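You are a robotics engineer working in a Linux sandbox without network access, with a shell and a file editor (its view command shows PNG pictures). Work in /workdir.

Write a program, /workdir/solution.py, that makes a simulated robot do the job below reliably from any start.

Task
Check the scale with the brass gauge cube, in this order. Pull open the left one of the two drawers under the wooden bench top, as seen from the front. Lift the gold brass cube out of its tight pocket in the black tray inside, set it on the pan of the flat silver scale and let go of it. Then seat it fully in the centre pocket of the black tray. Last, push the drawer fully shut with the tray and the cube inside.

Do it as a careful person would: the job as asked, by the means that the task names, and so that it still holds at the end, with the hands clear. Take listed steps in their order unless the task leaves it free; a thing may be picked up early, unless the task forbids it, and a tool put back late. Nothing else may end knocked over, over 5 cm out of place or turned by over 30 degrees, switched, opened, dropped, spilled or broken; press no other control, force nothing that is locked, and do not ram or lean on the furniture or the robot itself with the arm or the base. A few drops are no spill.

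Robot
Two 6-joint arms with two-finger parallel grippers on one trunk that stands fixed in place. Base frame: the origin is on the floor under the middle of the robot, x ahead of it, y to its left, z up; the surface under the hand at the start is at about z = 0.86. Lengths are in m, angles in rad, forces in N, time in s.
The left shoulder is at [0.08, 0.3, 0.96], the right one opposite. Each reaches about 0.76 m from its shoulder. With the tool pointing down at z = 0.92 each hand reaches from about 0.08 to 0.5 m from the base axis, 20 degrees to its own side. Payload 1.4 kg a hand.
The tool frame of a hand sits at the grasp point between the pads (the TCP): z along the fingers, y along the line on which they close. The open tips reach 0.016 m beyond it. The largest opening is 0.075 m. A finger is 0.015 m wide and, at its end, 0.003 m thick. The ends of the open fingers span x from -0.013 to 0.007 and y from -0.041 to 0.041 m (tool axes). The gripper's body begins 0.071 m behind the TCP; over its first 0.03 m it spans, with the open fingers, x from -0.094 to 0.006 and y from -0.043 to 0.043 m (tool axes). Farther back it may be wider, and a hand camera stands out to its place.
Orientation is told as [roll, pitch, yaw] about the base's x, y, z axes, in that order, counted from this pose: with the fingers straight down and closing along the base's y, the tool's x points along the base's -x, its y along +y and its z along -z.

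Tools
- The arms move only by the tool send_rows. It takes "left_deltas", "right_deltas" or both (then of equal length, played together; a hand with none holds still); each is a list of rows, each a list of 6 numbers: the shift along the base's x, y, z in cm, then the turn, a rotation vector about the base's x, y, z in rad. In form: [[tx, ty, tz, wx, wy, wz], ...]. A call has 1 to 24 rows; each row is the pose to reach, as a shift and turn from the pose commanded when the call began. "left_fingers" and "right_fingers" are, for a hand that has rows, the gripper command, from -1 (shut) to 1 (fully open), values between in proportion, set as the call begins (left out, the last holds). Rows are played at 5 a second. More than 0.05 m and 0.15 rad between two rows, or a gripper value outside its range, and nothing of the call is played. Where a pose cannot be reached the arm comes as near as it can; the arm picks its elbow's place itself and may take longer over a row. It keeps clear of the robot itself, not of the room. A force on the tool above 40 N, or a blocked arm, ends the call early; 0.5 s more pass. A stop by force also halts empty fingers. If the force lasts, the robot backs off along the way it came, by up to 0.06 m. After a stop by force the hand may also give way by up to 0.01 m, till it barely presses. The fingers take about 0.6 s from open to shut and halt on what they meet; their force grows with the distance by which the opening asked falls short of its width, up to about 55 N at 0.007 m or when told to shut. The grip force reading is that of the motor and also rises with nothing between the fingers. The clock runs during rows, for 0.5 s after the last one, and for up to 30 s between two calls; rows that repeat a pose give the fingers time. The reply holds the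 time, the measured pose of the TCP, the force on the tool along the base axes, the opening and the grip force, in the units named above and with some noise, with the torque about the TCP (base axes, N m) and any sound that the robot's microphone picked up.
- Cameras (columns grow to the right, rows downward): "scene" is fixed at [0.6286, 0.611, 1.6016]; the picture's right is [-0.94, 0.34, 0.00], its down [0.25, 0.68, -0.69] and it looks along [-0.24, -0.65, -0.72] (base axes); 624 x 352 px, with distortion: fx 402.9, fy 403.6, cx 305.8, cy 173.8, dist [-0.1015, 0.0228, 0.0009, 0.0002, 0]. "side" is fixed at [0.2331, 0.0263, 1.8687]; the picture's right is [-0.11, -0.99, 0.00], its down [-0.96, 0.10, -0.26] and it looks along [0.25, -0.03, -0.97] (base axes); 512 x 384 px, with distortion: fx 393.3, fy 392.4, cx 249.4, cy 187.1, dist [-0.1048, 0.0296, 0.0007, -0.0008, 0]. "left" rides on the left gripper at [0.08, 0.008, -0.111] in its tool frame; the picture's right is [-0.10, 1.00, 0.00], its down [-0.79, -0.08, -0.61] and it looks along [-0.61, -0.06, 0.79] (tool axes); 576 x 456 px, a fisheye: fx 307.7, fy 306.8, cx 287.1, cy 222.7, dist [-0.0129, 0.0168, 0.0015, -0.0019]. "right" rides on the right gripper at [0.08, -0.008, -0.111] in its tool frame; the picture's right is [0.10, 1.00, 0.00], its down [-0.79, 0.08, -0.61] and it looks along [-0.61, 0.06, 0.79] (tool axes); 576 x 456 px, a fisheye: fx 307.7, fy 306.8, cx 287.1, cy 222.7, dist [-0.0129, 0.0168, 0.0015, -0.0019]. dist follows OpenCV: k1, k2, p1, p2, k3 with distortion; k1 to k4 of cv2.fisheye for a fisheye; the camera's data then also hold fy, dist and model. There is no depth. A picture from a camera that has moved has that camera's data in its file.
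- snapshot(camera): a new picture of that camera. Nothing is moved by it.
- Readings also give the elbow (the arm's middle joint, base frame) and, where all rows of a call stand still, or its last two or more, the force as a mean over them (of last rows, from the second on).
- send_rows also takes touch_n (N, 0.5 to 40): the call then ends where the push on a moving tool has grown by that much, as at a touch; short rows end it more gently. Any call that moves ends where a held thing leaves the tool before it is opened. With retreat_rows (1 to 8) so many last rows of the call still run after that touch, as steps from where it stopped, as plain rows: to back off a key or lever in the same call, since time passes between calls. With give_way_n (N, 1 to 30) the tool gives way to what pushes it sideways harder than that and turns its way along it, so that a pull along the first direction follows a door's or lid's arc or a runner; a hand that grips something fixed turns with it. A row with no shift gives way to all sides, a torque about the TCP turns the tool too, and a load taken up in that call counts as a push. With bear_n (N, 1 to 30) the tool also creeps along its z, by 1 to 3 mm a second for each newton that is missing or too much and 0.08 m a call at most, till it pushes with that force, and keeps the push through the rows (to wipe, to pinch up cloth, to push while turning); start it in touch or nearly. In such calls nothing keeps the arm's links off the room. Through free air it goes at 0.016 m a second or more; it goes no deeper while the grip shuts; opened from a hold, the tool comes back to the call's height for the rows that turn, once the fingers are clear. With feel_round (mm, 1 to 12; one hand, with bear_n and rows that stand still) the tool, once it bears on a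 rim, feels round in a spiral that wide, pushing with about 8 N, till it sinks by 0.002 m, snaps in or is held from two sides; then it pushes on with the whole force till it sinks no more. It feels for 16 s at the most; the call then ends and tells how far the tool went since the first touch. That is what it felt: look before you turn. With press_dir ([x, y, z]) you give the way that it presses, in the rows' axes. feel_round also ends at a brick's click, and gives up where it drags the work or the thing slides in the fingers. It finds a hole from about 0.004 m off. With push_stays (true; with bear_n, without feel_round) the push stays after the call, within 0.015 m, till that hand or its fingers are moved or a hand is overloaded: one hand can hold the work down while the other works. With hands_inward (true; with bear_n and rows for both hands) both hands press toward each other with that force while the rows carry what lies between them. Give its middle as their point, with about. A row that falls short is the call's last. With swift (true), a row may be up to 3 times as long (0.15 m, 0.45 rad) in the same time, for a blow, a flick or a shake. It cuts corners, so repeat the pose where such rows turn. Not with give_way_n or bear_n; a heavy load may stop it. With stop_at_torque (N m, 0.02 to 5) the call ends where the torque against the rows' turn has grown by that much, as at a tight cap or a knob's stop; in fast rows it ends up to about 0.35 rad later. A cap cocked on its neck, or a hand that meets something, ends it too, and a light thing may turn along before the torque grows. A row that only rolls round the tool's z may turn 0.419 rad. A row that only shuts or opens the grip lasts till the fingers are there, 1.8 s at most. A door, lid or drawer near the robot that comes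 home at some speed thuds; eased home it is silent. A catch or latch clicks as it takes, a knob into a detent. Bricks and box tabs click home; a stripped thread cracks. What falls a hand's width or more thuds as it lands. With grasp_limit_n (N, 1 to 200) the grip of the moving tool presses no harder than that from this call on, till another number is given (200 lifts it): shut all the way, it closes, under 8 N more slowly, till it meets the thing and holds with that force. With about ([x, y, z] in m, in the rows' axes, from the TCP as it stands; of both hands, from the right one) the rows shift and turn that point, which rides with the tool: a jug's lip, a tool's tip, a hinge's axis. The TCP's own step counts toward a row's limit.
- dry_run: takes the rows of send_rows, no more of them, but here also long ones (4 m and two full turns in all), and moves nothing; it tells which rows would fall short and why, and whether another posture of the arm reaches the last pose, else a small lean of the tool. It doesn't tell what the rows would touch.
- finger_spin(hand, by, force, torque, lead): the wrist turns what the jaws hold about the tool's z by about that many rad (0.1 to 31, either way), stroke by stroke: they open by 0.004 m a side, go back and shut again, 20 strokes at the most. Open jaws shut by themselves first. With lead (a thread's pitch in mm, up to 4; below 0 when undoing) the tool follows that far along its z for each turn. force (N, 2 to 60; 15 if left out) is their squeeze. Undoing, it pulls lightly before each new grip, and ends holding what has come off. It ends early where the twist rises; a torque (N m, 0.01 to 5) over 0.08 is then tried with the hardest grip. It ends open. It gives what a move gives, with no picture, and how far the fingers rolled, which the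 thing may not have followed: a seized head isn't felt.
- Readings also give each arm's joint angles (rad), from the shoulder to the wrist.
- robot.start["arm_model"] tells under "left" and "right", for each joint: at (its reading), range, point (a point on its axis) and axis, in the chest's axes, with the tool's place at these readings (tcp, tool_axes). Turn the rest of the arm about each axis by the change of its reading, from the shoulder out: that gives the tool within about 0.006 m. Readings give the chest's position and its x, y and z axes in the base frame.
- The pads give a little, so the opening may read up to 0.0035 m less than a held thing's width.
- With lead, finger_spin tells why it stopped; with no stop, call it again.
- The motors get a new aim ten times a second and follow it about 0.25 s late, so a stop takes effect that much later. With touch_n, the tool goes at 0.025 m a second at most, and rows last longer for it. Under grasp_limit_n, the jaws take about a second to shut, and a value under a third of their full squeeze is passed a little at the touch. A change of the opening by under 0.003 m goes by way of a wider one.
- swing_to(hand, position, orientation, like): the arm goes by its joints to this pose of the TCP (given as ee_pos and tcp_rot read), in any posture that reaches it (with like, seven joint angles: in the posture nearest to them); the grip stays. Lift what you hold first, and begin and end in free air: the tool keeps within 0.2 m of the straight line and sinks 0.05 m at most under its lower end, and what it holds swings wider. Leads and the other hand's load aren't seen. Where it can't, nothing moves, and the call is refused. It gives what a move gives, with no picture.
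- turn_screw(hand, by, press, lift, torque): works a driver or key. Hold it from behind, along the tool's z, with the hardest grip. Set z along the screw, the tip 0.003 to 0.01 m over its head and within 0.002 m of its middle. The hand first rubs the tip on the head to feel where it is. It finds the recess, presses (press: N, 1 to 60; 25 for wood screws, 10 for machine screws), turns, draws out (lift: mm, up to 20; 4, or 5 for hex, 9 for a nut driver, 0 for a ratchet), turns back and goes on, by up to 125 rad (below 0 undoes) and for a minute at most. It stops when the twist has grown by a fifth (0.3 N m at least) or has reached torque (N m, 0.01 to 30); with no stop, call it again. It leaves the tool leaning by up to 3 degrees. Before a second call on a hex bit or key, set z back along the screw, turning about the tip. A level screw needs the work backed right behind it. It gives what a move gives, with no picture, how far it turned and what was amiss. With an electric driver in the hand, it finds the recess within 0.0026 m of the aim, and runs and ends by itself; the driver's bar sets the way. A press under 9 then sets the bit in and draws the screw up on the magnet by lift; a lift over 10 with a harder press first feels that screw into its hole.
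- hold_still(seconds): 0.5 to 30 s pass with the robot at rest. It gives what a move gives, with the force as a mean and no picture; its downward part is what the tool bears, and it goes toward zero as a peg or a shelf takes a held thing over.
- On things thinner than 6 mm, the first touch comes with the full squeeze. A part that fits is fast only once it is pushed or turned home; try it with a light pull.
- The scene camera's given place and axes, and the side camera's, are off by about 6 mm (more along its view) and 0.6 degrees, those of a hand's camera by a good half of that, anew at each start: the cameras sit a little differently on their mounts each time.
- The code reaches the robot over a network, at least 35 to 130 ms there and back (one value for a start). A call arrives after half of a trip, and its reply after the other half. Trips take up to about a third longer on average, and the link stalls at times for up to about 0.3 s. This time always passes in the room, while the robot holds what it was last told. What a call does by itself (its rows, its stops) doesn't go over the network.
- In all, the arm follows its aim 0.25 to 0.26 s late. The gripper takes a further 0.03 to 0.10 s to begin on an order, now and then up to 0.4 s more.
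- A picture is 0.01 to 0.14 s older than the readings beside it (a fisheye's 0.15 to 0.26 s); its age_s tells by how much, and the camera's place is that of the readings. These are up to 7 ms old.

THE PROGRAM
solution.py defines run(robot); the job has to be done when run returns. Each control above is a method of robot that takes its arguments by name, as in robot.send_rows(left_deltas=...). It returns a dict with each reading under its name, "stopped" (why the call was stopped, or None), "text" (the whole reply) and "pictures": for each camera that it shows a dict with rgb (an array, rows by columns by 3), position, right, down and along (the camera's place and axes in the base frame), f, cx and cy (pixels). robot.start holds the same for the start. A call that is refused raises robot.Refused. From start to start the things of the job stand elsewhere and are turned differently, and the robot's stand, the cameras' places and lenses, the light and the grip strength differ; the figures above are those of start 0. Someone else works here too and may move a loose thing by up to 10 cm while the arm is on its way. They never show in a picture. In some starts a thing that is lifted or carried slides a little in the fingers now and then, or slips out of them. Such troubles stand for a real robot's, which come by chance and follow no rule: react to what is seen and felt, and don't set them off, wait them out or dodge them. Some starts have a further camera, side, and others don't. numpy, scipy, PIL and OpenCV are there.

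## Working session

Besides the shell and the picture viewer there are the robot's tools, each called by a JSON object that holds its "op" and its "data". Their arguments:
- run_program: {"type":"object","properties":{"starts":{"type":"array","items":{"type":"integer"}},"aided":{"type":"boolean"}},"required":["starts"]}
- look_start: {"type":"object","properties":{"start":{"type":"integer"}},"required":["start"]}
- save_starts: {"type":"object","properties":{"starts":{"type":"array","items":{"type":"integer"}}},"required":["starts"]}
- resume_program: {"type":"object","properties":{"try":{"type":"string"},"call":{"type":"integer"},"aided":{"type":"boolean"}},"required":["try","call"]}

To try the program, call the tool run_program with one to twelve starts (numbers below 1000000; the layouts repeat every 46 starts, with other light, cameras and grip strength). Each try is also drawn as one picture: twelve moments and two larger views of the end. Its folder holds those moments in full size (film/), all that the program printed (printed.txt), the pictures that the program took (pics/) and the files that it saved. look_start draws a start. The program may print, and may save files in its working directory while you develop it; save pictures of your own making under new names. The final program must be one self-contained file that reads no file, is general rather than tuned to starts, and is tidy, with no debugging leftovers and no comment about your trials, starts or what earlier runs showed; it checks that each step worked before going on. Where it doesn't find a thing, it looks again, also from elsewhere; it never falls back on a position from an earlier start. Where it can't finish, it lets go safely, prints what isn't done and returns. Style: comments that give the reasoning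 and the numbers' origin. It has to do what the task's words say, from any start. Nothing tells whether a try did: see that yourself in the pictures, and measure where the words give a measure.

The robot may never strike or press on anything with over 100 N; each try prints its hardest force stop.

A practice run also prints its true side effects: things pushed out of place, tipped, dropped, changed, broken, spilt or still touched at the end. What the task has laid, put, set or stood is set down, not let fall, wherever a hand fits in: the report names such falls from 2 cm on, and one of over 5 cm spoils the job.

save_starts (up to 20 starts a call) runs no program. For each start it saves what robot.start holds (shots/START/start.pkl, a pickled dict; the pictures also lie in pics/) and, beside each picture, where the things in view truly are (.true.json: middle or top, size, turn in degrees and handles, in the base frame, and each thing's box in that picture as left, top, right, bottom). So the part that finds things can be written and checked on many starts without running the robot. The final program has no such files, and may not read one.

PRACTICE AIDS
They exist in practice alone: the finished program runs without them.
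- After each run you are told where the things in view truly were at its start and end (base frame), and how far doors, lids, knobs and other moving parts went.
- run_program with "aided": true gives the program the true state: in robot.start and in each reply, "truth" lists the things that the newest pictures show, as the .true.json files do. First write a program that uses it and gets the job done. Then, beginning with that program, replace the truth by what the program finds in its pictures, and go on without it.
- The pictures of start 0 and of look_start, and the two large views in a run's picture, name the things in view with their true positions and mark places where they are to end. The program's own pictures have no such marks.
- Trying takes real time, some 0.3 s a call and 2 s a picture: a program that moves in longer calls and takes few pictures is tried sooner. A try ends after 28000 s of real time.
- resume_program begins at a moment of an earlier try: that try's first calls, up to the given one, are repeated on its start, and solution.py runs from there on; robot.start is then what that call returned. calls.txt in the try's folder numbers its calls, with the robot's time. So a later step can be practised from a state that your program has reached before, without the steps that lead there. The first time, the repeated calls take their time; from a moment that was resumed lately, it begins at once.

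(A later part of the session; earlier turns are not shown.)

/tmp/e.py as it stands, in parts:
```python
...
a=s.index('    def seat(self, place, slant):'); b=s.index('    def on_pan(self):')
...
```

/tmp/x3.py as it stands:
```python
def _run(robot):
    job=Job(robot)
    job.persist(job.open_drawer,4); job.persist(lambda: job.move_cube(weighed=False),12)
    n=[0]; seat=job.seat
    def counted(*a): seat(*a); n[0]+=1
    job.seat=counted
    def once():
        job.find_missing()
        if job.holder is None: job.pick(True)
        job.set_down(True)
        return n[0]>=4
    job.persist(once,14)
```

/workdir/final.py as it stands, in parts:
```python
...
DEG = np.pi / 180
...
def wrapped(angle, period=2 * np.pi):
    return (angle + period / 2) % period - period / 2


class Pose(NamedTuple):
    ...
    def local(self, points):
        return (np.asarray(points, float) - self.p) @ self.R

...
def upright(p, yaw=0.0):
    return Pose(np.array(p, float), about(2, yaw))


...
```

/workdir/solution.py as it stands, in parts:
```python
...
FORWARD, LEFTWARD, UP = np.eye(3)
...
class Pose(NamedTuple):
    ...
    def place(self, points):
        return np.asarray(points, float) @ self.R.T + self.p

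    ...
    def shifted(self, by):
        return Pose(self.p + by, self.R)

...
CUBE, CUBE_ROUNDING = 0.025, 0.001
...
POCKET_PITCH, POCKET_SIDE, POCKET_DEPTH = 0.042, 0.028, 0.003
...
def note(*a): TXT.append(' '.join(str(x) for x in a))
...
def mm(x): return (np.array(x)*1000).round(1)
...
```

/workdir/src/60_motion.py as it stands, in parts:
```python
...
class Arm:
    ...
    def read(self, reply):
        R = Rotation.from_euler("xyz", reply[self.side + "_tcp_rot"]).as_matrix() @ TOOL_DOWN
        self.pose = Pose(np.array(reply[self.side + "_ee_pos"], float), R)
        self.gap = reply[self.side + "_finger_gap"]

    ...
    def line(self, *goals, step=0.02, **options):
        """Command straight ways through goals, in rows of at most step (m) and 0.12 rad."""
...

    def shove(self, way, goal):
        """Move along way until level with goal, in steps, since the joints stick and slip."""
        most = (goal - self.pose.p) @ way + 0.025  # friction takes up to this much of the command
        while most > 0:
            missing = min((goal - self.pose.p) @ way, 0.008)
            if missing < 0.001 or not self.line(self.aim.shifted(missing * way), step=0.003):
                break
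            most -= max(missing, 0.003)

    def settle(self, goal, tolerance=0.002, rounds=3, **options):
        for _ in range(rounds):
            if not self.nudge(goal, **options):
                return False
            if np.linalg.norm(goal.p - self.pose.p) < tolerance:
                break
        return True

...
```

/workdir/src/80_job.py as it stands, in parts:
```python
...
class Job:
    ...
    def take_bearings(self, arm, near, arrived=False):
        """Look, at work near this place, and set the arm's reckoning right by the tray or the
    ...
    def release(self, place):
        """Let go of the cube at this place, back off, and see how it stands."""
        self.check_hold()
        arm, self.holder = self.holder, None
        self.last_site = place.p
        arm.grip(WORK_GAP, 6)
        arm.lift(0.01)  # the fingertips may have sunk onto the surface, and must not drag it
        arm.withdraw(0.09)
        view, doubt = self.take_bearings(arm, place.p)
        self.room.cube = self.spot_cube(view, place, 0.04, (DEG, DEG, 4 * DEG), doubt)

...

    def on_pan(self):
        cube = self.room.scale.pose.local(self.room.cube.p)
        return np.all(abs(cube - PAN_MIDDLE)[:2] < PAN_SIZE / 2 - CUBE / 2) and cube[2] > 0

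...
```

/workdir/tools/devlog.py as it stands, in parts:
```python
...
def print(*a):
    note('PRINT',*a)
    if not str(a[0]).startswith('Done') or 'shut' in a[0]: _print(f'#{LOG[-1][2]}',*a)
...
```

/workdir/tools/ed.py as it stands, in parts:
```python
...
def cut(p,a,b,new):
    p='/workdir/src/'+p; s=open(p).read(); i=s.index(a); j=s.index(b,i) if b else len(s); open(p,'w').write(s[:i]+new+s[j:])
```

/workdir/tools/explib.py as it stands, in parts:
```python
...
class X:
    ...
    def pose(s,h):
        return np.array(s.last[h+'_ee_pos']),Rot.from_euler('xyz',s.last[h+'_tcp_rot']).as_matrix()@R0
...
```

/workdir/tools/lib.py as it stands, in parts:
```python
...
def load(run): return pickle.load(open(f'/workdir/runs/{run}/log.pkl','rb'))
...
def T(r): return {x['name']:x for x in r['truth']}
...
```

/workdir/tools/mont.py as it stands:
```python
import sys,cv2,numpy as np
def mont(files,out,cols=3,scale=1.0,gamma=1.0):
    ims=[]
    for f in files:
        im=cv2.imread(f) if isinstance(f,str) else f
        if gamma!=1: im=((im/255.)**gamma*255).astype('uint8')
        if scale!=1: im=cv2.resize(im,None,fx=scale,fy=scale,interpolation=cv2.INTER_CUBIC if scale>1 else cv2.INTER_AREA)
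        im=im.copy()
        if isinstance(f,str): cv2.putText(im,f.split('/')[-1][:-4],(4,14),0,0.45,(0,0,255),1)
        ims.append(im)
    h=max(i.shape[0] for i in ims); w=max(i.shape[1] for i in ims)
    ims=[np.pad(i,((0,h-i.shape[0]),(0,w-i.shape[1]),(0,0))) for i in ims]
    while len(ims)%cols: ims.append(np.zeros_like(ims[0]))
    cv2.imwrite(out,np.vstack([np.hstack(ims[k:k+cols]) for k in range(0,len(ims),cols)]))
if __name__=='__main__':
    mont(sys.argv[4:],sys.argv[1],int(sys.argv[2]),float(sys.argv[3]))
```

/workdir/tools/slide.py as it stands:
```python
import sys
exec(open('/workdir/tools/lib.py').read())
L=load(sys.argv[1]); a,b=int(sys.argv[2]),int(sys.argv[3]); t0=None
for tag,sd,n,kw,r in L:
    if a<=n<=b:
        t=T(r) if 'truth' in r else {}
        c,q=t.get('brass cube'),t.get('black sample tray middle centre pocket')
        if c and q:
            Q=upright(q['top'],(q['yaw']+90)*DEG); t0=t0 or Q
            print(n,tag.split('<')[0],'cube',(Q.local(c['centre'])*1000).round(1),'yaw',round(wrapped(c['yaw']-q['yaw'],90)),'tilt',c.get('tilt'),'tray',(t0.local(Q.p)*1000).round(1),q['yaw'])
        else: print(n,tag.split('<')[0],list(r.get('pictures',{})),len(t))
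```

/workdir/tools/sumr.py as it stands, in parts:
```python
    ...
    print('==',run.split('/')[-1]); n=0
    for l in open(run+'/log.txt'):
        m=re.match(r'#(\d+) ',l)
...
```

```bash
cd /workdir && cat > tools/slides.py <<'EOF'
import sys
exec(open('/workdir/tools/lib.py').read())
import glob,re
ok=tot=0
for run in sys.argv[1:]:
  for path in sorted(glob.glob(f'/workdir/runs/{run}*')):
    L=load(path.split('/')[-1]); seq=[]; G=iter(re.findall(r'   gaps (.*)',open(path+'/log.txt').read()))
    for tag,sd,n,kw,r in L:
        t=T(r) if 'truth' in r else {}
        c,q=t.get('brass cube'),t.get('black sample tray middle centre pocket')
        if not(c and q): continue
        Q=upright(q['top'],(q['yaw']+90)*DEG); p=(Q.local(c['centre'])*1000).round().astype(int)
        e=(tag.split('<')[0][:2],p,c.get('tilt'),Q,round(wrapped(c['yaw']-q['yaw'],90)))
        if tag.startswith('press<land<seat'): seq=[e]
        elif seq and tag.startswith('withdraw<release'):
            s=lambda p:','.join(map(str,p)); seq.append(e)
            last=[a for a,b in zip(seq,seq[1:]+[('',)]) if a[0]!=b[0] and a[0] not in('ta','li')]
            print(path.split('/')[-1].replace('start','')[4:],n,sd[0],' '.join(f'{a[0]} {s(a[1])} t{a[2]}' for a in last),f'y{e[4]}','drag',s((seq[0][3].local(Q.p)[:2]*1000).round().astype(int)),'OK' if p[2]<13 else 'BAD',next(G,'') if p[2]>=13 else (next(G,'') and '')); seq=[]; tot+=1; ok+=p[2]<13
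        elif seq: seq.append(e)
print(ok,'of',tot)
EOF
python3 tools/slides.py 040
```

```text
37 183 r pr 5,-4,18 t20 sh 9,5,18 t22 gr 9,1,15 t11 sh 4,1,14 t8 gr 2,0,14 t8 wi 3,1,14 t8 y4 drag -14,2 BAD [ 8.6 10.6] signs [1. 1.] yaw 93
37 226 r pr 6,-1,19 t25 sh 9,6,19 t28 gr 8,1,15 t11 sh 8,1,15 t11 gr 8,1,15 t10 wi 8,1,15 t10 y-1 drag -12,1 BAD [ 6.9 11. ] signs [1. 1.] yaw 93
37 271 r pr 5,-4,18 t24 sh 8,4,19 t27 gr 8,0,15 t10 sh 8,0,15 t10 gr 8,-1,15 t10 wi 8,-1,15 t10 y-3 drag -9,4 BAD [ 9.8 10.4] signs [1. 1.] yaw 93
37 322 r pr 4,-4,18 t25 sh 7,5,19 t27 gr 6,0,14 t10 sh 7,0,14 t10 gr 6,1,14 t10 wi 7,1,14 t10 y0 drag -6,-1 BAD [10.1 10.2] signs [1. 1.] yaw 93
38 141 r pr 4,-3,18 t25 sh 8,7,19 t27 gr 9,0,15 t11 sh 8,0,15 t10 gr 8,0,15 t10 wi 8,0,15 t10 y-3 drag -9,4 BAD [8.3 8.6] signs [1. 1.] yaw 89
38 185 r pr 5,-5,18 t20 sh 8,6,18 t23 gr 7,1,14 t10 sh 3,1,14 t9 gr 4,0,14 t8 wi 4,0,14 t8 y6 drag -14,8 BAD [10.4 10.2] signs [1. 1.] yaw 89
38 226 r pr 10,12,20 t19 gr 12,11,15 t0 sh 9,12,15 t0 gr 8,12,15 t0 wi 8,12,15 t0 y0 drag -13,0 BAD [-7.2 14.4] signs [1. 1.] yaw 89
38 274 r pr 7,-1,18 t24 sh 8,7,19 t27 gr 8,0,15 t10 sh 9,0,15 t10 gr 9,0,15 t10 wi 8,1,15 t10 y-1 drag -14,0 BAD [ 6.6 11.7] signs [1. 1.] yaw 89
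39 280 r pr 2,-2,18 t78 sh 6,3,18 t77 gr 5,0,14 t81 sh 3,-1,14 t82 gr 2,0,14 t82 wi 2,0,14 t82 y2 drag -24,6 BAD [5.  7.7] signs [1. 1.] yaw 91
39 326 r pr 3,-3,18 t80 sh 7,5,18 t79 gr 5,1,14 t81 sh 3,1,14 t82 gr 3,0,14 t83 wi 3,1,14 t83 y4 drag -16,1 BAD [8.4 8.7] signs [1. 1.] yaw 91
39 370 r pr 4,-3,18 t78 sh 7,6,19 t78 gr 6,0,14 t81 sh 0,0,14 t83 gr 0,0,14 t83 wi 0,0,14 t83 y7 drag -14,0 BAD [8.7 8.8] signs [1. 1.] yaw 91
39 415 r pr 5,4,17 t79 sh 5,1,18 t77 gr 2,2,16 t82 sh 1,2,15 t83 gr 1,1,15 t83 wi 1,1,15 t83 y1 drag -25,-11 BAD [10.5  9.6] signs [-1.  1.] yaw 91
39 460 r pr 0,-6,18 t106 sh 6,6,18 t109 gr 5,0,14 t90 sh 3,0,14 t90 gr 3,0,14 t90 wi 2,0,14 t90 y2 drag -11,6 BAD [10.5  5.5] signs [1. 1.] yaw 86
44 106 r pr 4,-1,18 t24 sh 7,6,18 t24 gr 8,-1,14 t10 sh 4,-1,14 t8 gr 4,-1,14 t8 wi 4,-1,14 t8 y3 drag -21,5 BAD [4.3 9.9] signs [1. 1.] yaw 90
44 202 r pr 4,1,18 t20 sh 5,5,18 t20 gr 6,1,14 t9 sh -2,1,13 t5 gr -1,1,12 t0 wi -1,1,12 t0 y0 drag -11,4 OK 
44 246 l pr -2,5,18 t22 sh 6,7,18 t21 gr 1,6,14 t9 sh -1,-2,14 t10 gr 0,0,12 t0 wi -1,-1,12 t0 y-3 drag 2,-4 OK 
44 340 r pr 5,1,18 t103 sh 6,5,19 t103 gr 7,2,14 t100 sh 2,1,14 t98 gr 3,0,14 t97 wi 3,0,14 t97 y6 drag -16,5 BAD [ 4.  10.7] signs [1. 1.] yaw 90
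2 of 17
```

```bash
cd /workdir && python3 tools/slide.py 040_start37 205 227; grep -A26 '^#205 ' runs/040_start37/log.txt | cut -c1-170; grep 'grip cost\|in hand' runs/040_start37/log.txt
```

```text
205 settle cube [-2.1 -3.  68. ] yaw 1 tilt 25 tray [0. 0. 0.] -89.0
206 take_bearings cube [-2.1 -3.  68. ] yaw 1 tilt 25 tray [0. 0. 0.] -89.0
207 settle cube [ 4.  -2.1 44. ] yaw 0 tilt 25 tray [0. 0. 0.] -89.0
208 take_bearings cube [ 4.  -2.1 44. ] yaw 0 tilt 25 tray [0. 0. 0.] -89.0
209 settle cube [ 5.  -1.1 31. ] yaw 0 tilt 25 tray [0. 0. 0.] -89.0
210 press cube [ 6.  -1.1 19. ] yaw 0 tilt 25 tray [0. 0. 0.] -89.0
211 press cube [ 6.  -1.1 19. ] yaw 0 tilt 25 tray [0. 0. 0.] -89.0
212 take_bearings cube [ 6.  -1.1 19. ] yaw 0 tilt 25 tray [0. 0. 0.] -89.0
213 shove cube [ 7.  -1.1 19. ] yaw 0 tilt 26 tray [0. 0. 0.] -89.0
214 shove cube [ 7.  -0.1 19. ] yaw 0 tilt 27 tray [0. 0. 0.] -89.0
215 shove cube [ 8.1  3.9 19. ] yaw 0 tilt 28 tray [0. 0. 0.] -89.0
216 shove cube [ 9.1  5.8 19. ] yaw 0 tilt 28 tray [0. 0. 0.] -89.0
217 grip cube [ 8.   0.9 15. ] yaw -2 tilt 11 tray [ 1. -0.  0.] -89.0
218 shove cube [ 8.   0.9 15. ] yaw -2 tilt 11 tray [ 1. -0.  0.] -89.0
219 shove cube [ 9.   0.8 15. ] yaw -2 tilt 11 tray [-1.  0.  0.] -89.0
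220 shove cube [ 8.   0.9 15. ] yaw -1 tilt 11 tray [-4.   1.1  0. ] -89.0
221 shove cube [ 8.   0.7 15. ] yaw -2 tilt 11 tray [-5.   1.1  0. ] -88.0
222 grip cube [ 8.   0.7 15. ] yaw -2 tilt 10 tray [-11.    1.2   0. ] -88.0
223 lift cube [ 8.   0.7 15. ] yaw -1 tilt 10 tray [-12.    1.2   0. ] -88.0
224 lift cube [ 8.   0.7 15. ] yaw -1 tilt 10 tray [-12.    1.2   0. ] -88.0
225 lift cube [ 8.   0.7 15. ] yaw -1 tilt 10 tray [-12.    1.2   0. ] -88.0
226 withdraw cube [ 8.   0.7 15. ] yaw -1 tilt 10 tray [-12.    1.2   0. ] -88.0
227 take_bearings cube [ 8.   0.7 15. ] yaw -1 tilt 10 tray [-12.    1.2   0. ] -88.0
#205 t=317.0 r settle<land<seat n=2 d=[  1.4  -4.6 -13.8] p=[0.4018, -0.0419, 0.7958] F=[-2.1, -1.7, -0.3] gap=0.0246/34.1  
#206 snap right take_bearings<land<seat TRUE cube rel [-2.1 -3.  68. ] yaw 1.0 tilt 25
   bearings drift [-0.1 -0.  -1. ] lean [-2.8  3.9 -0.3]  held [-1.7 -2.8 67. ] yaw -0.8 lean [-10.2  17.3]
#207 t=319.1 r settle<land<seat n=3 d=[  4.8   1.1 -24.2] p=[0.4072, -0.0406, 0.7716] F=[3.2, 3.7, -2.0] gap=0.0246/34.3  
#208 snap right take_bearings<land<seat TRUE cube rel [ 4.  -2.1 44. ] yaw 0.0 tilt 25
   bearings drift [ 0.4 -0.1 -0.7] lean [-2.5  4.1 -0.2]  held [ 4.6 -1.8 43.2] yaw -1.6 lean [-10.7  17.4]
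#209 t=321.2 r settle<land<seat n=2 d=[ -1.3  -0.3 -15.3] p=[0.4085, -0.0404, 0.7581] F=[-0.9, -1.9, 0.6] gap=0.0246/34.1  
#210 t=322.9 r press<land<seat n=6 d=[0. 0. 0.] p=[0.4095, -0.0395, 0.7459] F=[-1.0, -0.9, 2.8] gap=0.0246/34.1  
#211 t=324.7 r press<land<seat n=6 d=[0. 0. 0.] p=[0.4097, -0.0395, 0.7457] F=[-1.0, -0.4, 5.6] gap=0.0246/34.4  
#212 snap right take_bearings<seat<counted TRUE cube rel [ 6.  -1.1 19. ] yaw 0.0 tilt 25
   bearings drift [ 0.5 -0.2 -0.6] lean [-2.6  4.6 -0.2]  held [ 6.  -1.  18.4] yaw -2.0 lean [-11.2  17.6]
   gaps [ 6.9 11. ] signs [1. 1.] yaw 93
#213 t=326.9 r shove<seat<counted n=3 d=[-0.4  8.   0. ] p=[0.409, -0.0373, 0.7459] F=[-3.6, -3.6, 6.3] gap=0.0246/34.7  
#214 t=328.0 r shove<seat<counted n=3 d=[-0.4  7.4  0. ] p=[0.4088, -0.0363, 0.7462] F=[-3.5, -5.1, 4.8] gap=0.0246/34.1  
#215 t=329.2 r shove<seat<counted n=3 d=[-0.3  6.4  0. ] p=[0.4103, -0.0318, 0.7464] F=[-2.9, -4.1, 5.0] gap=0.0246/34.0  
#216 t=329.9 r shove<seat<counted n=1 d=[-0.1  2.   0. ] p=[0.4107, -0.0299, 0.7463] F=[-3.5, -5.8, 5.8] gap=0.0246/33.6  
#217 t=331.9 r grip<seat<counted n=6 d=[0. 0. 0.] p=[0.4113, -0.022, 0.7379] F=[-2.2, -3.4, 0.9] gap=0.0297/0.0  
#218 t=333.1 r shove<seat<counted n=3 d=[-8.  -0.4  0. ] p=[0.4094, -0.0202, 0.7369] F=[3.9, 2.7, 0.9] gap=0.0296/0.1  
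#219 t=334.2 r shove<seat<counted n=3 d=[-8.  -0.4  0. ] p=[0.4063, -0.0198, 0.7371] F=[5.2, 3.4, -1.3] gap=0.0296/0.0  
#220 t=335.4 r shove<seat<counted n=3 d=[-8.  -0.4  0. ] p=[0.3983, -0.0193, 0.7367] F=[4.8, 2.9, -0.6] gap=0.0296/0.2  
#221 t=336.3 r shove<seat<counted n=2 d=[-3.7 -0.2  0. ] p=[0.3954, -0.019, 0.7368] F=[7.2, 5.5, -1.3] gap=0.0296/0.0  
#222 t=338.3 r grip<release<set_down n=6 d=[0. 0. 0.] p=[0.3962, -0.0192, 0.7387] F=[3.4, 1.8, 1.1] gap=0.0453/0.0  
#223 t=339.4 r lift<release<set_down n=3 d=[3.2 3.6 9.3] p=[0.3925, -0.0193, 0.7388] F=[1.5, 0.0, -2.1] gap=0.0453/0.0  
#224 t=340.6 r lift<release<set_down n=3 d=[3.  3.4 9.3] p=[0.3901, -0.0178, 0.7451] F=[4.6, 3.8, -2.1] gap=0.0455/0.1  
#225 t=341.5 r lift<release<set_down n=2 d=[1.8 2.  5.7] p=[0.3912, -0.0152, 0.7506] F=[-0.7, -0.1, -0.9] gap=0.0455/0.1  
#226 t=343.9 r withdraw<release<set_down n=9 d=[-7.7  1.2 89.7] p=[0.3828, -0.0137, 0.8391] F=[0.7, -1.1, -2.5] gap=0.0455/0.1  
#227 snap right take_bearings<release<set_down TRUE cube rel [ 8.   0.7 15. ] yaw -1.0 tilt 10
   grip cost 10.3 right heading 91 tilt 48 opening 0.378
   grip cost 15.2 right heading 4 tilt 4 opening 0.378
   grip cost 15.2 right heading 4 tilt 4 opening 0.378
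   grip cost 14.4 right heading 4 tilt -8 opening 0.443
   grip cost 16.1 right heading 4 tilt 4 opening 0.328
   grip cost 25.2 right heading -86 tilt -8 opening 0.278
   grip cost 15.2 right heading 4 tilt 4 opening 0.378
   grip cost 11.0 right heading 45 tilt 44 opening 0.378
   in hand [ 6.6  0.6 12.3] tilt 39.4 change [-0.1 -0.3 -0.2] [ 0.  -4.5  0. ] 
   in hand [ 7.2  0.6 11.5] tilt 42.3 change [-1.4  0.   1.6] [ 0.  -0.1  0. ] 
   grip cost 8.7 right heading 3 tilt 60 opening 0.378
   grip cost 0.1 right heading 44 tilt 16 opening 0.378
   in hand [-0.9  0.5 14.6] tilt 13.1 change [-0.1  2.1 -0. ] [ 0.  -2.7  0. ] 
   grip cost 0.2 right heading 98 tilt 20 opening 0.378
   in hand [ 0.2  0.4 16.2] tilt 17.9 change [-0.6  2.5 -1.5] [ 0.  -2.1  0. ] 
   grip cost 0.1 right heading 94 tilt 16 opening 0.378
   in hand [-1.3  0.6 16.3] tilt 12.9 change [-0.6  2.6 -1.6] [ 0.  -3.2  0. ] 
   grip cost 0.1 right heading 93 tilt 16 opening 0.378
   in hand [ 2.5  0.5 16.4] tilt 13.6 change [ 0.6 -1.2 -2.5] [ 0.  -2.8  0. ] 
```

```bash
cd /workdir && cat > /tmp/e.py <<'EOF'
exec(open('/workdir/tools/ed.py').read())
cut('80_job.py','''        self.take_bearings(arm, place.p)
        corner =''','    def on_pan(self):','''        arm.line(arm.aim.shifted(0.004 * UP))  # the lighter it bears, the less it drags the tray
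        for _ in range(5):
            self.take_bearings(arm, place.p)
            corner = place.local((arm.tool @ self.held).place(CUBE / 2 * (signs - UP)))
            gaps = (POCKET_SIDE / 2 - corner * signs) * abs(signs)
            note('   gaps', mm(gaps[:2]), mm(corner[2] + CUBE / 2), 'signs', signs[:2], 'yaw', round(place.yaw / DEG))
            if gaps.max() < 0.0025:
                break
            arm.shove(arm.bench.R @ place.R * signs, gaps + 0.001 * (gaps > 0.002))

''')
cut('60_motion.py','    def shove(self','    def settle(self, goal','''    def shove(self, ways, by):
        """Move at least so far along each of the columns of ways.  It takes several steps, as
        friction swallows the first centimetres of command."""
        start = self.pose.p
        for _ in range(5):
            missing = np.maximum(by - (self.pose.p - start) @ ways, 0)
            if missing.max() < 0.001 or not self.line(
                    self.aim.shifted(ways @ missing * np.clip(missing.max(), 0.004, 0.008) / missing.max()), step=0.003):
                break

''')
EOF
python3 /tmp/e.py; sh build.sh; cat /tmp/x3.py >> solution.py
cat > tools/slides.py <<'EOF'
import sys
exec(open('/workdir/tools/lib.py').read())
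import glob,re
ok=tot=0
for run in sys.argv[1:]:
  for path in sorted(glob.glob(f'/workdir/runs/{run}*')):
    L=load(path.split('/')[-1]); seq=None; G={}; n=0
    for l in open(path+'/log.txt'):
        if l[0]=='#': n=int(l.split()[0][1:])
        m=re.match(r'   gaps \[(.*?)\] (\S+)',l)
        if m: G[n]=','.join(f'{float(x):.1f}' for x in m[1].split())
    s=lambda p:','.join(map(str,p))
    for tag,sd,n,kw,r in L:
        t=T(r) if 'truth' in r else {}
        c,q=t.get('brass cube'),t.get('black sample tray middle centre pocket')
        if not(c and q): continue
        Q=upright(q['top'],(q['yaw']+90)*DEG); p=(Q.local(c['centre'])*1000).round().astype(int)
        if tag.startswith('press<land<seat'): seq=[]; Q0=Q
        elif seq is None: continue
        elif n in G: seq.append(f'[{G[n]}]{s(p[:2])}'+('^' if p[2]>19 else '')); z=LZ; P=LP
        elif tag.startswith('grip<release'): seq.append('spring '+s(((np.array(r[sd+'_ee_pos'])-LP)*1000).round().astype(int)))
        elif tag.startswith('withdraw<release'):
            print(path.split('/')[-1].replace('start','')[4:],n,sd[0],*seq,'=>',s(p),f'y{round(wrapped(c["yaw"]-q["yaw"],90))}','drag',s((Q0.local(Q.p)[:2]*1000).round().astype(int)),'OK' if p[2]<13 else 'BAD'); seq=None; tot+=1; ok+=p[2]<13
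        if sd+'_ee_pos' in r: LP=np.array(r[sd+'_ee_pos']); LZ=LP[2]
print(ok,'of',tot)
EOF
```

```text
(no output)
```

{"op": "run_program", "data": {"starts": [37,38,39,44], "aided": true}}

```text
start 37: the program ran to its end; ended at 441 s after 308 calls; force stops 0; side effects: none; picture: runs/041_start37/film.png
truly, at the start (base frame, m): left inspection bench drawer middle [0.819, -0.016, 0.737], slid to 0.0 (shut 0.0, open 0.445); parts scale pan top [0.768, -0.2, 0.878], turned -90.0 degrees; parts scale tare button middle [0.664, -0.255, 0.879], slid to -0.0 (shut 0.0, open 0.002)
truly, at the end (base frame, m): left inspection bench drawer middle [0.439, -0.016, 0.737], slid to 0.38 (shut 0.0, open 0.445); brass cube middle [0.386, -0.02, 0.727], turned -1.0 degrees; parts scale pan top [0.768, -0.2, 0.878], turned -90.0 degrees; black sample tray middle centre pocket top [0.388, -0.021, 0.715], turned -90.0 degrees; steel cube middle [0.345, 0.022, 0.727], turned -90.0 degrees; black sample tray middle [0.388, -0.021, 0.712], turned -90.0 degrees; plastic cube middle [0.43, 0.02, 0.727], turned -91.0 degrees; blue cube tray middle [0.74, 0.05, 0.865], turned -90.0 degrees; parts scale tare button middle [0.664, -0.255, 0.879], slid to -0.0 (shut 0.0, open 0.002); parts scale middle [0.75, -0.2, 0.869], turned -90.0 degrees
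truly, parts that move: left inspection bench drawer slides from 0 (shut) to 445 (open) mm: 0 at the start, 0 to 380 on the way, 380 at the end; parts scale tare button slides from 0 (shut) to 2 (open) mm: -0 at the start, -0 to -0 on the way, -0 at the end; press ram slides from 0 (shut) to 38 (open) mm: -0 at the start, -0 to -0 on the way, -0 at the end; press lever turns from 0 (shut) to 90 (open) degrees: -0 at the start, -0 to -0 on the way, -0 at the end
#23 Setback: the tray has been moved.
#75 Setback: the scale has been moved.

start 38: the program crashed; ended at 498 s after 302 calls; force stops 0; side effects: plastic cube tipped; picture: runs/041_start38/film.png
truly, at the start (base frame, m): left inspection bench drawer middle [0.819, 0.184, 0.737], slid to 0.0 (shut 0.0, open 0.445); parts scale pan top [0.768, 0.0, 0.878], turned -90.0 degrees; hand brush middle [0.68, -0.43, 0.899], turned -87.0 degrees; parts scale tare button middle [0.664, -0.055, 0.879], slid to -0.0 (shut 0.0, open 0.002)
truly, at the end (base frame, m): left inspection bench drawer middle [0.441, 0.184, 0.737], slid to 0.3781 (shut 0.0, open 0.445); brass cube middle [0.477, -0.006, 0.719], turned -73.0 degrees; parts scale pan top [0.768, 0.0, 0.878], turned -90.0 degrees; black sample tray middle centre pocket top [0.388, -0.066, 0.715], turned -81.0 degrees; plastic cube middle [0.426, -0.018, 0.729], turned -83.0 degrees; black sample tray middle [0.388, -0.066, 0.712], turned -81.0 degrees; steel cube middle [0.341, -0.03, 0.727], turned -81.0 degrees; parts scale tare button middle [0.664, -0.055, 0.879], slid to -0.0 (shut 0.0, open 0.002); parts scale middle [0.75, 0.0, 0.869], turned -90.0 degrees; blue cube tray middle [0.74, 0.25, 0.865], turned -90.0 degrees
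truly, parts that move: left inspection bench drawer slides from 0 (shut) to 445 (open) mm: 0 at the start, 0 to 381.6 on the way, 378.1 at the end; parts scale tare button slides from 0 (shut) to 2 (open) mm: -0 at the start, -0 to -0 on the way, -0 at the end; press ram slides from 0 (shut) to 38 (open) mm: -0 at the start, -0 to -0 on the way, -0 at the end; press lever turns from 0 (shut) to 90 (open) degrees: -0 at the start, -0 to -0 on the way, -0 at the end
#148 Setback: the tray is not where it was.
#169 Setback: the tray is not where it was.
#173 Setback: the tray is not where it was.
#177 Setback: the tray is not where it was.
#181 Setback: the tray is not where it was.
#185 Setback: the tray is not where it was.
#189 Setback: the tray is not where it was.
#218 Setback: the tray has been moved.
#230 Setback: the hand was stopped on its way to the cube.
#300 Setback: the hand was stopped on its way to the cube.
Traceback (most recent call last):
  File "solution.py", line 1896, in run
    try: _run(Spy(robot))
         ~~~~^^^^^^^^^^^^
  File "solution.py", line 1919, in _run
    job.persist(once,14)
    ~~~~~~~~~~~^^^^^^^^^
  File "solution.py", line 1333, in persist
    raise Trouble(last)
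<run_path>.Trouble: the hand was stopped on its way to the cube

start 39: the program ran to its end; ended at 493 s after 337 calls; force stops 0; side effects: none; picture: runs/041_start39/film.png
truly, at the start (base frame, m): left inspection bench drawer middle [0.869, 0.034, 0.737], slid to 0.0 (shut 0.0, open 0.445); parts scale pan top [0.818, -0.15, 0.878], turned -90.0 degrees; parts scale tare button middle [0.714, -0.205, 0.879], slid to -0.0 (shut 0.0, open 0.002)
truly, at the end (base frame, m): left inspection bench drawer middle [0.453, 0.034, 0.737], slid to 0.4169 (shut 0.0, open 0.445); brass cube middle [0.446, -0.103, 0.727], turned 92.0 degrees; parts scale pan top [0.818, -0.15, 0.878], turned -90.0 degrees; black sample tray middle centre pocket top [0.447, -0.103, 0.715], turned -90.0 degrees; steel cube middle [0.403, -0.06, 0.727], turned -90.0 degrees; black sample tray middle [0.447, -0.103, 0.712], turned -90.0 degrees; plastic cube middle [0.49, -0.062, 0.727], turned -90.0 degrees; parts scale tare button middle [0.714, -0.205, 0.879], slid to -0.0 (shut 0.0, open 0.002); parts scale middle [0.8, -0.15, 0.869], turned -90.0 degrees; blue cube tray middle [0.79, 0.1, 0.865], turned -90.0 degrees
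truly, parts that move: left inspection bench drawer slides from 0 (shut) to 445 (open) mm: 0 at the start, 0 to 416.9 on the way, 416.9 at the end; parts scale tare button slides from 0 (shut) to 2 (open) mm: -0 at the start, -0 to -0 on the way, -0 at the end; press ram slides from 0 (shut) to 38 (open) mm: -0 at the start, -0 to -0 on the way, -0 at the end; press lever turns from 0 (shut) to 90 (open) degrees: -0 at the start, -0 to -0 on the way, -0 at the end
#120 Setback: the cube has slipped out of the fingers.

start 44: the program ran to its end; ended at 371 s after 254 calls; force stops 0; side effects: none; picture: runs/041_start44/film.png
truly, at the start (base frame, m): left inspection bench drawer middle [0.851, -0.167, 0.737], slid to 0.0 (shut 0.0, open 0.445); parts scale pan top [0.684, -0.26, 0.878], turned -135.0 degrees; parts scale tare button middle [0.572, -0.226, 0.879], slid to -0.0 (shut 0.0, open 0.002); hand brush middle [0.318, -0.502, 0.899], turned -132.0 degrees; parts scale middle [0.672, -0.247, 0.869], turned -135.0 degrees; inspection card middle [0.537, -0.636, 0.86], turned -131.0 degrees; right inspection bench drawer middle [0.35, -0.667, 0.737], slid to 0.0 (shut 0.0, open 0.445)
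truly, at the end (base frame, m): left inspection bench drawer middle [0.55, 0.134, 0.737], slid to 0.4251 (shut 0.0, open 0.445); brass cube middle [0.511, -0.026, 0.727], turned 45.0 degrees; parts scale pan top [0.684, -0.26, 0.878], turned -135.0 degrees; black sample tray middle centre pocket top [0.511, -0.027, 0.715], turned -135.0 degrees; steel cube middle [0.512, 0.033, 0.727], turned -136.0 degrees; black sample tray middle [0.511, -0.027, 0.712], turned -135.0 degrees; plastic cube middle [0.571, -0.028, 0.727], turned -136.0 degrees; parts scale tare button middle [0.572, -0.226, 0.879], slid to -0.0 (shut 0.0, open 0.002); parts scale middle [0.672, -0.247, 0.869], turned -135.0 degrees; blue cube tray middle [0.841, -0.064, 0.865], turned -135.0 degrees
truly, parts that move: left inspection bench drawer slides from 0 (shut) to 445 (open) mm: 0 at the start, 0 to 425.1 on the way, 425.1 at the end; parts scale tare button slides from 0 (shut) to 2 (open) mm: -0 at the start, -0 to -0 on the way, -0 at the end; right inspection bench drawer slides from 0 (shut) to 445 (open) mm: 0 at the start, 0 to 0 on the way, 0 at the end; press ram slides from 0 (shut) to 38 (open) mm: -0 at the start, -0 to -0 on the way, -0 at the end; press lever turns from 0 (shut) to 90 (open) degrees: -0 at the start, -0 to -0 on the way, -0 at the end
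```

```bash
cd /workdir && python3 tools/slides.py 041
```

```text
37 170 r [7.2,11.5]7,-2 [-0.0,3.7]-2,5 [0.1,1.0]-5,5 spring -3,1,-1 => -1,0,12 y0 drag -6,3 OK
37 215 r [9.4,10.5]5,-4 [-0.0,4.3]-2,6 [0.1,3.4]-3,6 [0.1,2.3]-5,6 spring -4,-1,-2 => -2,1,12 y1 drag -10,3 OK
37 259 r [5.8,11.1]7,0 [0.3,4.6]-1,5 [-0.2,1.3]-5,6 spring -5,3,-1 => -1,1,12 y0 drag -1,1 OK
37 307 r [8.6,13.3]9,-3 [0.1,4.8]-1,6 [-0.6,4.8]-1,6 [-0.7,1.8]-5,6 spring -6,4,-2 => -2,1,12 y-1 drag -9,4 OK
38 145 r [8.7,8.7]4,-3 [0.2,4.5]-1,5 [-0.0,3.3]-3,6 [0.1,1.7]-4,5 spring -5,2,-1 => 1,-1,12 y-3 drag -17,7 OK
39 207 r [5.6,11.9]7,-1 [-1.4,2.7]-4,6 [-1.3,1.7]-5,6 spring -5,0,-2 => -2,1,12 y0 drag -10,5 OK
39 247 r [8.7,8.6]4,-3 [-0.1,1.8]-4,6 spring 0,2,1 => 1,0,12 y-1 drag -7,3 OK
39 293 r [8.8,6.6]1,-3 [-0.1,2.7]-4,6 [-0.3,1.1]-5,6 spring -5,-1,-2 => -1,1,12 y2 drag -9,4 OK
39 336 r [8.7,8.8]4,-3 [0.0,1.2]-5,6 spring -3,1,-2 => -1,0,12 y2 drag -3,1 OK
44 110 r [0.6,9.7]4,2 [-1.4,5.0]-3,4 [-2.0,1.7]-5,5 spring -6,1,-3 => -1,0,12 y1 drag -5,1 OK
44 154 r [5.4,8.3]4,-2 [-1.0,3.3]-2,5 [-0.9,1.4]-4,4 spring -5,3,-5 => -2,1,12 y0 drag -1,1 OK
44 205 r [5.8,10.0]4,-1 [-0.6,3.9]-2,5 [-0.5,2.9]-4,5 [-0.4,1.8]-5,5 spring -4,7,-2 => -2,1,12 y0 drag -11,4 OK
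44 253 r [4.3,10.1]5,-1 [-0.8,5.3]-1,5 [-1.0,2.7]-4,4 [-1.0,1.2]-5,5 spring -4,4,-2 => -1,1,12 y0 drag -11,4 OK
13 of 13
```

```bash
cd /workdir && grep -A200 '^#125 ' runs/041_start38/log.txt | grep -v 'lift<\|press<' | cut -c1-200 | head -120
```

```text
#125 t=199.0 r settle<land<seat n=2 d=[ -2.1   0.3 -16. ] p=[0.4249, -0.0822, 0.7554] F=[-0.9, 0.9, 0.5] gap=0.0249/34.0  
#126 t=199.8 r settle<land<seat n=1 d=[-3.  -1.9 -3.2] p=[0.4206, -0.0856, 0.75] F=[-4.4, -3.5, 1.0] gap=0.0249/34.3  
#129 t=204.1 r seat<counted<set_down n=1 d=[0. 0. 4.] p=[0.4207, -0.0854, 0.741] F=[-2.8, -2.8, 4.0] gap=0.0249/34.1  
#130 snap right take_bearings<seat<counted TRUE cube rel [ 4. -3. 18.] yaw -3.0 tilt 22
   bearings drift [-1.2 -0.4 -0.2] lean [-2.   4.2  2.9]  held [ 4.4 -3.1 17.2] yaw -1.1 lean [-9.6 16. ]
   gaps [8.7 8.7] -0.3 signs [1. 1.] yaw 89
#131 t=206.6 r shove<seat<counted n=4 d=[-7.8  8.2  0. ] p=[0.418, -0.0799, 0.7413] F=[-1.0, -2.6, 2.1] gap=0.0249/34.3  
#132 t=207.8 r shove<seat<counted n=3 d=[-5.4  5.   0. ] p=[0.4146, -0.0752, 0.7414] F=[0.3, -1.5, 2.1] gap=0.0249/34.1  
#133 t=208.8 r shove<seat<counted n=2 d=[-4.   0.7  0. ] p=[0.4138, -0.0746, 0.7412] F=[2.7, 1.0, 3.5] gap=0.0249/34.2  
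#134 t=209.8 r shove<seat<counted n=2 d=[-4.   0.1  0. ] p=[0.4132, -0.0743, 0.7412] F=[3.4, 1.3, 2.4] gap=0.0249/34.6  
#135 snap right take_bearings<seat<counted TRUE cube rel [-1.  5. 18.] yaw -4.0 tilt 24
   bearings drift [-1.9  2.  -0.5] lean [-2.5  4.3  3.1]  held [-0.7  5.5 18.1] yaw -1.9 lean [-11.8  16.7]
   gaps [0.2 4.5] 0.2 signs [1. 1.] yaw 89
#136 t=211.8 r shove<seat<counted n=2 d=[-5.4  0.3  0. ] p=[0.4103, -0.0737, 0.741] F=[4.9, 1.7, 0.2] gap=0.0249/34.4  
#137 t=212.8 r shove<seat<counted n=2 d=[-4.   1.4  0. ] p=[0.4069, -0.0722, 0.7412] F=[3.9, 1.1, 2.6] gap=0.0249/34.4  
#138 snap right take_bearings<seat<counted TRUE cube rel [-3.  6. 19.] yaw -5.0 tilt 25
   bearings drift [-4.5  2.1 -0.2] lean [-2.5  4.4  3.1]  held [-2.2  5.6 17.9] yaw -2.0 lean [-12.6  16.5]
   gaps [-0.   3.3] -0.2 signs [1. 1.] yaw 89
#139 t=214.8 r shove<seat<counted n=2 d=[-4.3  0.1  0. ] p=[0.4031, -0.0712, 0.7412] F=[6.1, 3.3, 0.7] gap=0.0249/34.0  
#140 snap right take_bearings<seat<counted TRUE cube rel [-4.  5. 19.] yaw -5.0 tilt 25
   bearings drift [-2.1  1.4 -0.3] lean [-2.7  4.4  3.1]  held [-3.9  5.3 18.4] yaw -2.1 lean [-13.  16.]
   gaps [0.1 1.7] 0.4 signs [1. 1.] yaw 89
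#141 t=217.7 r grip<release<set_down n=6 d=[0. 0. 0.] p=[0.3982, -0.0693, 0.7398] F=[0.5, -1.4, 1.3] gap=0.0454/0.1  
#145 t=223.5 r withdraw<release<set_down n=9 d=[-6.5  0.6 89.8] p=[0.3894, -0.0645, 0.8396] F=[-0.4, -1.6, -2.2] gap=0.0458/0.1  
#146 snap right take_bearings<release<set_down TRUE cube rel [ 1. -1. 12.] yaw -3.0 tilt 0
   bearings drift [0. 0. 0.] lean [-2.7  4.4  3.1] UNSEEN 
   spot [-6.3  2.1  9.1] yaw -0.5 lean [-0.5 -0.1]
   grip cost 0.1 right heading 88 tilt 12 opening 0.376
#147 t=226.2 r travel<pick<once n=3 d=[ 17.  -30.7 -17.5] p=[0.406, -0.0923, 0.8319] F=[-5.8, -3.1, 0.4] gap=0.0458/0.1  
#148 snap right take_bearings<pick<once TRUE cube rel [ 1. -1. 12.] yaw -3.0 tilt 0
PRINT Setback: the tray is not where it was.
#149 t=230.1 r travel<face<survey n=8 d=[-26.8 152.5  91.3] p=[0.3805, 0.0614, 0.9231] F=[-7.5, -9.7, -3.3] gap=0.075/0.1  
#150 snap right survey<find_missing<once TRUE cube rel [ 1. -1. 12.] yaw -3.0 tilt 0
   spot None
   survey opening 0.376 true 0.3813 tray (array([-234.2, -293.9]), -2) scale [ 127.5 -199.6] ['err [-12. -18.  -6.] yaw 0.0 lean [-0.   6.7  6.5]']
#151 t=233.1 r travel<face<survey n=4 d=[ -18.2 -123.7  -23.2] p=[0.3642, -0.0622, 0.8944] F=[0.5, 0.9, 0.1] gap=0.075/0.1  
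#152 snap right survey<find_missing<once TRUE cube rel [ 1. -1. 12.] yaw -3.0 tilt 0
   spot [ 0.1 -1.4 13.8] yaw -0.9 lean [-0.3  0. ]
   survey opening 0.376 true 0.3813 tray (array([-231.5, -252.4]), -4) scale [ 127.5 -199.6] ['err [-12.  14.   3.] yaw 0.0 lean [-1.7  6.   6.6]']
   grip cost 1.5 right heading -4 tilt 0 opening 0.376
#153 t=237.2 r travel<pick<once n=2 d=[ 43.  -21.4 -58.3] p=[0.4042, -0.0855, 0.8416] F=[-8.7, -5.5, 0.3] gap=0.0468/0.0  
#154 snap right take_bearings<pick<once TRUE cube rel [ 1. -1. 12.] yaw -3.0 tilt 0
   bearings drift [1.  4.3 1.5] lean [-0.7  6.6  6.6]  
   spot [ 0.1 -1.2 12.4] yaw -2.2 lean [-0.8  0.1]
#155 t=240.6 r settle<pick<once n=5 d=[ -0.2   6.9 -41. ] p=[0.4066, -0.0775, 0.8032] F=[0.8, 0.4, 1.4] gap=0.0468/0.0  
#156 snap right take_bearings<pick<once TRUE cube rel [ 1. -1. 12.] yaw -3.0 tilt 0
   bearings drift [-3.2 -0.1 -0.5] lean [-0.4  6.   6.5]  
   spot [ 0.2 -1.1 12.5] yaw -1.9 lean [-0.3 -0. ]
#157 t=242.9 r settle<pick<once n=4 d=[ -5.   -1.3 -37.7] p=[0.4034, -0.0788, 0.7652] F=[4.6, 3.0, 0.4] gap=0.0468/0.1  
#158 snap right take_bearings<pick<once TRUE cube rel [ 1. -1. 12.] yaw -3.0 tilt 0
   bearings drift [-2.4 -0.2 -0. ] lean [0.1 5.2 6.9]  
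   spot [ 0.6 -0.7 12.7] yaw -2.0 lean [-0.   0.3]
#159 t=245.1 r settle<pick<once n=3 d=[ -2.8  -0.2 -24.5] p=[0.4009, -0.078, 0.742] F=[3.9, 2.4, 0.3] gap=0.0468/0.0  
#160 snap right take_bearings<pick<once TRUE cube rel [ 1. -1. 12.] yaw -3.0 tilt 0
   bearings drift [-0.6  0.6 -0.5] lean [-0.4  4.8  7.3]  
   spot [ 0.9 -1.1 12.8] yaw -2.8 lean [-0.   0.1]
#161 t=248.9 r grip<pick<once n=8 d=[0. 0. 0.] p=[0.3986, -0.0787, 0.7397] F=[-2.8, -1.2, 1.0] gap=0.0245/33.8  
#165 t=253.0 r pick<once n=3 d=[ 0.  0. 20.] p=[0.4019, -0.0765, 0.7657] F=[0.5, -0.5, -3.6] gap=0.0245/34.0  
#166 t=254.6 r withdraw<pick<once n=5 d=[ 1.6 -0.1 45. ] p=[0.4038, -0.076, 0.8105] F=[-1.2, -1.0, -3.8] gap=0.0245/34.2  
#167 snap right pick<once TRUE cube rel [ 5.1  1.8 83. ] yaw -2.0 tilt 1
#168 t=260.1 r travel<land<seat n=13 d=[  5.4 -22.4  40.8] p=[0.4114, -0.0958, 0.8535] F=[2.5, 2.5, -3.3] gap=0.0245/34.0  
#169 snap right take_bearings<land<seat TRUE cube rel [-361.  -86.  -36.] yaw 3.0 tilt 20
PRINT Setback: the tray is not where it was.
#170 t=267.1 r travel<face<survey n=15 d=[-35.  167.5  87. ] p=[0.3772, 0.0693, 0.9382] F=[8.7, 8.9, 1.3] gap=0.0245/33.7  
#171 snap right survey<find_missing<once TRUE cube rel [-394.   84.   53.] yaw 19.0 tilt 19
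   survey opening 0.376 true 0.3813 tray (array([-223.1, -263.7]), 0) scale [ 127.5 -199.6] ['err [1. 9. 1.] yaw 0.0 lean [-0.9  3.8  3.8]']
#172 t=274.7 r travel<land<seat n=17 d=[  18.1 -178.6  -85.7] p=[0.3926, -0.1081, 0.8571] F=[4.5, 1.8, -0.5] gap=0.0245/33.8  
#173 snap right take_bearings<land<seat TRUE cube rel [-378.  -97.  -25.] yaw 3.0 tilt 19
   in hand [-5.   0.2 15.6] tilt 3.9 change [-1.1  0.4  1.4] [0.  4.6 0. ] 
PRINT Setback: the tray is not where it was.
#174 t=281.1 r travel<face<survey n=15 d=[-25.8 177.5  87. ] p=[0.369, 0.0665, 0.9442] F=[-7.6, -9.5, -4.5] gap=0.0245/33.7  
#175 snap right survey<find_missing<once TRUE cube rel [-402.   82.   62.] yaw 16.0 tilt 21
   in hand [-4.  -0.2 14.4] tilt -0.2 change [ 1.  -0.3 -1.2] [ 0.  -4.2  0. ] 
   survey opening 0.376 true 0.3813 tray (array([-225. , -264.4]), 0) scale [ 127.5 -199.6] ['err [-1.  9.  2.] yaw 0.0 lean [-1.2  3.7  3.8]']
#176 t=288.9 r travel<land<seat n=18 d=[  44.6 -178.   -88.6] p=[0.4159, -0.108, 0.8543] F=[6.1, 3.0, -0.4] gap=0.0245/34.1  
#177 snap right take_bearings<land<seat TRUE cube rel [-356.  -99.  -35.] yaw 3.0 tilt 19
PRINT Setback: the tray is not where it was.
#178 t=296.0 r travel<face<survey n=16 d=[-42.7 178.2  86.8] p=[0.3711, 0.0679, 0.9341] F=[-3.1, -4.9, -5.0] gap=0.0245/33.7  
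#179 snap right survey<find_missing<once TRUE cube rel [-401.   82.   50.] yaw 16.0 tilt 20
   survey opening 0.376 true 0.3813 tray (array([-225.8, -229.2]), 1) scale [ 127.5 -199.6] ['err [-3. 43.  4.] yaw 0.0 lean [-1.4  3.5  3.3]']
#180 t=304.2 r travel<land<seat n=16 d=[  25.4 -177.1  -88.2] p=[0.3931, -0.1075, 0.855] F=[7.3, 4.7, -1.4] gap=0.0245/34.2  
#181 snap right take_bearings<land<seat TRUE cube rel [-378.  -96.  -27.] yaw 3.0 tilt 19
   in hand [-5.   0.2 15.8] tilt 4.2 change [-1.1  0.3  1.4] [0.  4.4 0. ] 
PRINT Setback: the tray is not where it was.
#182 t=311.3 r travel<face<survey n=14 d=[-24.5 148.7  86.9] p=[0.3713, 0.0419, 0.9445] F=[-0.7, -0.9, -2.1] gap=0.0245/33.9  
#183 snap right survey<find_missing<once TRUE cube rel [-401.   57.   61.] yaw 13.0 tilt 22
   survey opening 0.376 true 0.3813 tray (array([-227.9, -230.2]), 1) scale [ 127.5 -199.6] ['err [-9. 43.  5.] yaw 0.0 lean [-1.6  4.3  3.3]']
#184 t=318.0 r travel<land<seat n=14 d=[  28.3 -149.4  -87.7] p=[0.4013, -0.1083, 0.8538] F=[3.9, 2.7, -1.6] gap=0.0245/33.4  
#185 snap right take_bearings<land<seat TRUE cube rel [-369.  -98.  -29.] yaw 3.0 tilt 18
PRINT Setback: the tray is not where it was.
#186 t=325.3 r travel<face<survey n=17 d=[-22.5 150.2  86.9] p=[0.3786, 0.0407, 0.9458] F=[3.4, 3.4, 0.6] gap=0.0245/33.6  
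#187 snap right survey<find_missing<once TRUE cube rel [-392.   54.   62.] yaw 12.0 tilt 20
   survey opening 0.376 true 0.3813 tray (array([-229. , -248.6]), 1) scale [ 127.5 -199.6] ['err [-9. 53. 26.] yaw 0.0 lean [1.8 0.9 3.2]']
#188 t=334.6 r travel<land<seat n=21 d=[  40.2 -178.9 -107.7] p=[0.42, -0.1362, 0.8331] F=[6.0, 2.3, -2.0] gap=0.0245/33.8  
#189 snap right take_bearings<land<seat TRUE cube rel [ 17.9 -59.7 108. ] yaw 2.0 tilt 20
PRINT Setback: the tray is not where it was.
#190 t=342.7 r travel<face<survey n=20 d=[-20.9 173.6  96.1] p=[0.3968, 0.035, 0.9225] F=[3.8, 2.5, -2.0] gap=0.0245/34.3  
#191 snap right survey<find_missing<once TRUE cube rel [-373.   48.   38.] yaw 11.0 tilt 19
   survey opening 0.376 true 0.3813 tray (array([-217.1, -284.9]), 2) scale [ 127.5 -199.6] ['err [-9. 53. 71.] yaw 0.0 lean [ 1.7 -1.6  3.2]']
#192 t=348.6 r travel<land<set_down n=8 d=[  54.7  -67.  -151.4] p=[0.4536, -0.0302, 0.7883] F=[-0.2, 0.9, 0.8] gap=0.0245/34.0  
#193 snap right take_bearings<land<set_down TRUE cube rel [55.7 48.1 63. ] yaw 1.0 tilt 8
   bearings drift [0. 0. 0.] lean [ 1.7 -1.6  3.2] UNSEEN held [-322.5   38.3  -33.1] yaw 0.7 lean [-1.1 -0.5]
#194 t=352.9 r settle<land<set_down n=8 d=[ -3.9  -1.4 -71.7] p=[0.4534, -0.0299, 0.7599] F=[-6.6, -4.4, 15.6] gap=0.0247/34.4  
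#195 t=353.7 r settle<land<set_down n=1 d=[ 1.4  0.3 -0.2] p=[0.4551, -0.0295, 0.7594] F=[-7.0, -5.1, 14.5] gap=0.0249/33.8  
#196 t=354.4 r settle<land<set_down n=1 d=[-0.1 -0.   0. ] p=[0.4554, -0.0289, 0.7597] F=[-6.6, -5.2, 15.7] gap=0.0249/34.3  
#197 snap right take_bearings<land<set_down TRUE cube rel [57.7 48.  37. ] yaw 1.0 tilt 3
   in hand [-3.4 -0.1 13.1] tilt 7.9 change [ 0.3 -0.  -1.3] [0.  7.4 0. ] 
   bearings drift [0. 0. 0.] lean [ 1.7 -1.6  3.2] LOW held [ 45.3 123.8 102.8] yaw -1.1 lean [ 7.3 -0.3]
#198 t=356.3 r settle<land<set_down n=3 d=[ -1.5  -0.2 -26.8] p=[0.4742, -0.022, 0.7209] F=[1.2, -0.5, 10.3] gap=0.0249/34.4  
#199 t=357.1 r settle<land<set_down n=1 d=[-7.  -2.5  2.5] p=[0.474, -0.022, 0.721] F=[-5.6, -4.9, 9.2] gap=0.0249/34.7  
#200 t=357.9 r settle<land<set_down n=1 d=[-2.  -0.7  1.3] p=[0.474, -0.0219, 0.7214] F=[5.0, 2.3, 8.8] gap=0.0249/34.3  
#201 snap right take_bearings<land<set_down TRUE cube rel [87.8 52.   9. ] yaw -2.0 tilt 22
   bearings drift [0. 0. 0.] lean [ 1.7 -1.6  3.2] LOW held [ 66.4 130.   65.1] yaw -1.4 lean [-2.8 -0.6]
#202 t=359.6 r settle<land<set_down n=2 d=[ -0.6  -0.1 -14.5] p=[0.4739, -0.0218, 0.7208] F=[-4.2, -3.1, 14.2] gap=0.0249/34.3  
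#203 t=360.5 r settle<land<set_down n=1 d=[ 1.8  0.6 -1.3] p=[0.4741, -0.0216, 0.7208] F=[-7.6, -4.4, 15.1] gap=0.0249/34.7  
#204 t=361.2 r settle<land<set_down n=1 d=[ 0.5  0.1 -0.3] p=[0.4743, -0.0216, 0.721] F=[-3.3, -2.7, 12.6] gap=0.0249/34.1  
#206 t=365.0 r grip<release<set_down n=6 d=[0. 0. 0.] p=[0.4743, -0.0145, 0.7222] F=[3.6, 1.8, 9.6] gap=0.0456/0.0  
#213 t=374.0 r withdraw<release<set_down n=8 d=[-26.6 -10.6  71.2] p=[0.4346, -0.0339, 0.8041] F=[-1.0, -1.6, -1.5] gap=0.0456/0.0  
#214 snap right take_bearings<release<set_down TRUE cube rel [89.  53.9  4. ] yaw 0.0 tilt 0
   bearings drift [0. 0. 0.] lean [ 1.7 -1.6  3.2] LOW 
```

```bash
cd /workdir && cat tools/ov.py; python3 tools/ov.py 041_start38 0 146 148 150 169 171 179
```

```text
import sys
exec(open('/workdir/tools/lib.py').read())
run=sys.argv[1]; S=snaps(run); crop=int(sys.argv[2]); ns=[int(x) for x in sys.argv[3:]]
k=(1 if len(ns)>2 else 2) if not crop else max(1,round(220/crop))
ims=[overlay(run,n,k,crop or None,S=S) for n in ns]
h=max(i.shape[0] for i in ims); w=max(i.shape[1] for i in ims)
ims=[cv2.copyMakeBorder(i,0,h-i.shape[0],0,w-i.shape[1],0) for i in ims]
c=min(len(ims),3 if not crop else 4)
while len(ims)%c: ims.append(np.zeros_like(ims[0]))
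cv2.imwrite('/tmp/ov.png',np.vstack([np.hstack(ims[i:i+c]) for i in range(0,len(ims),c)]))
```

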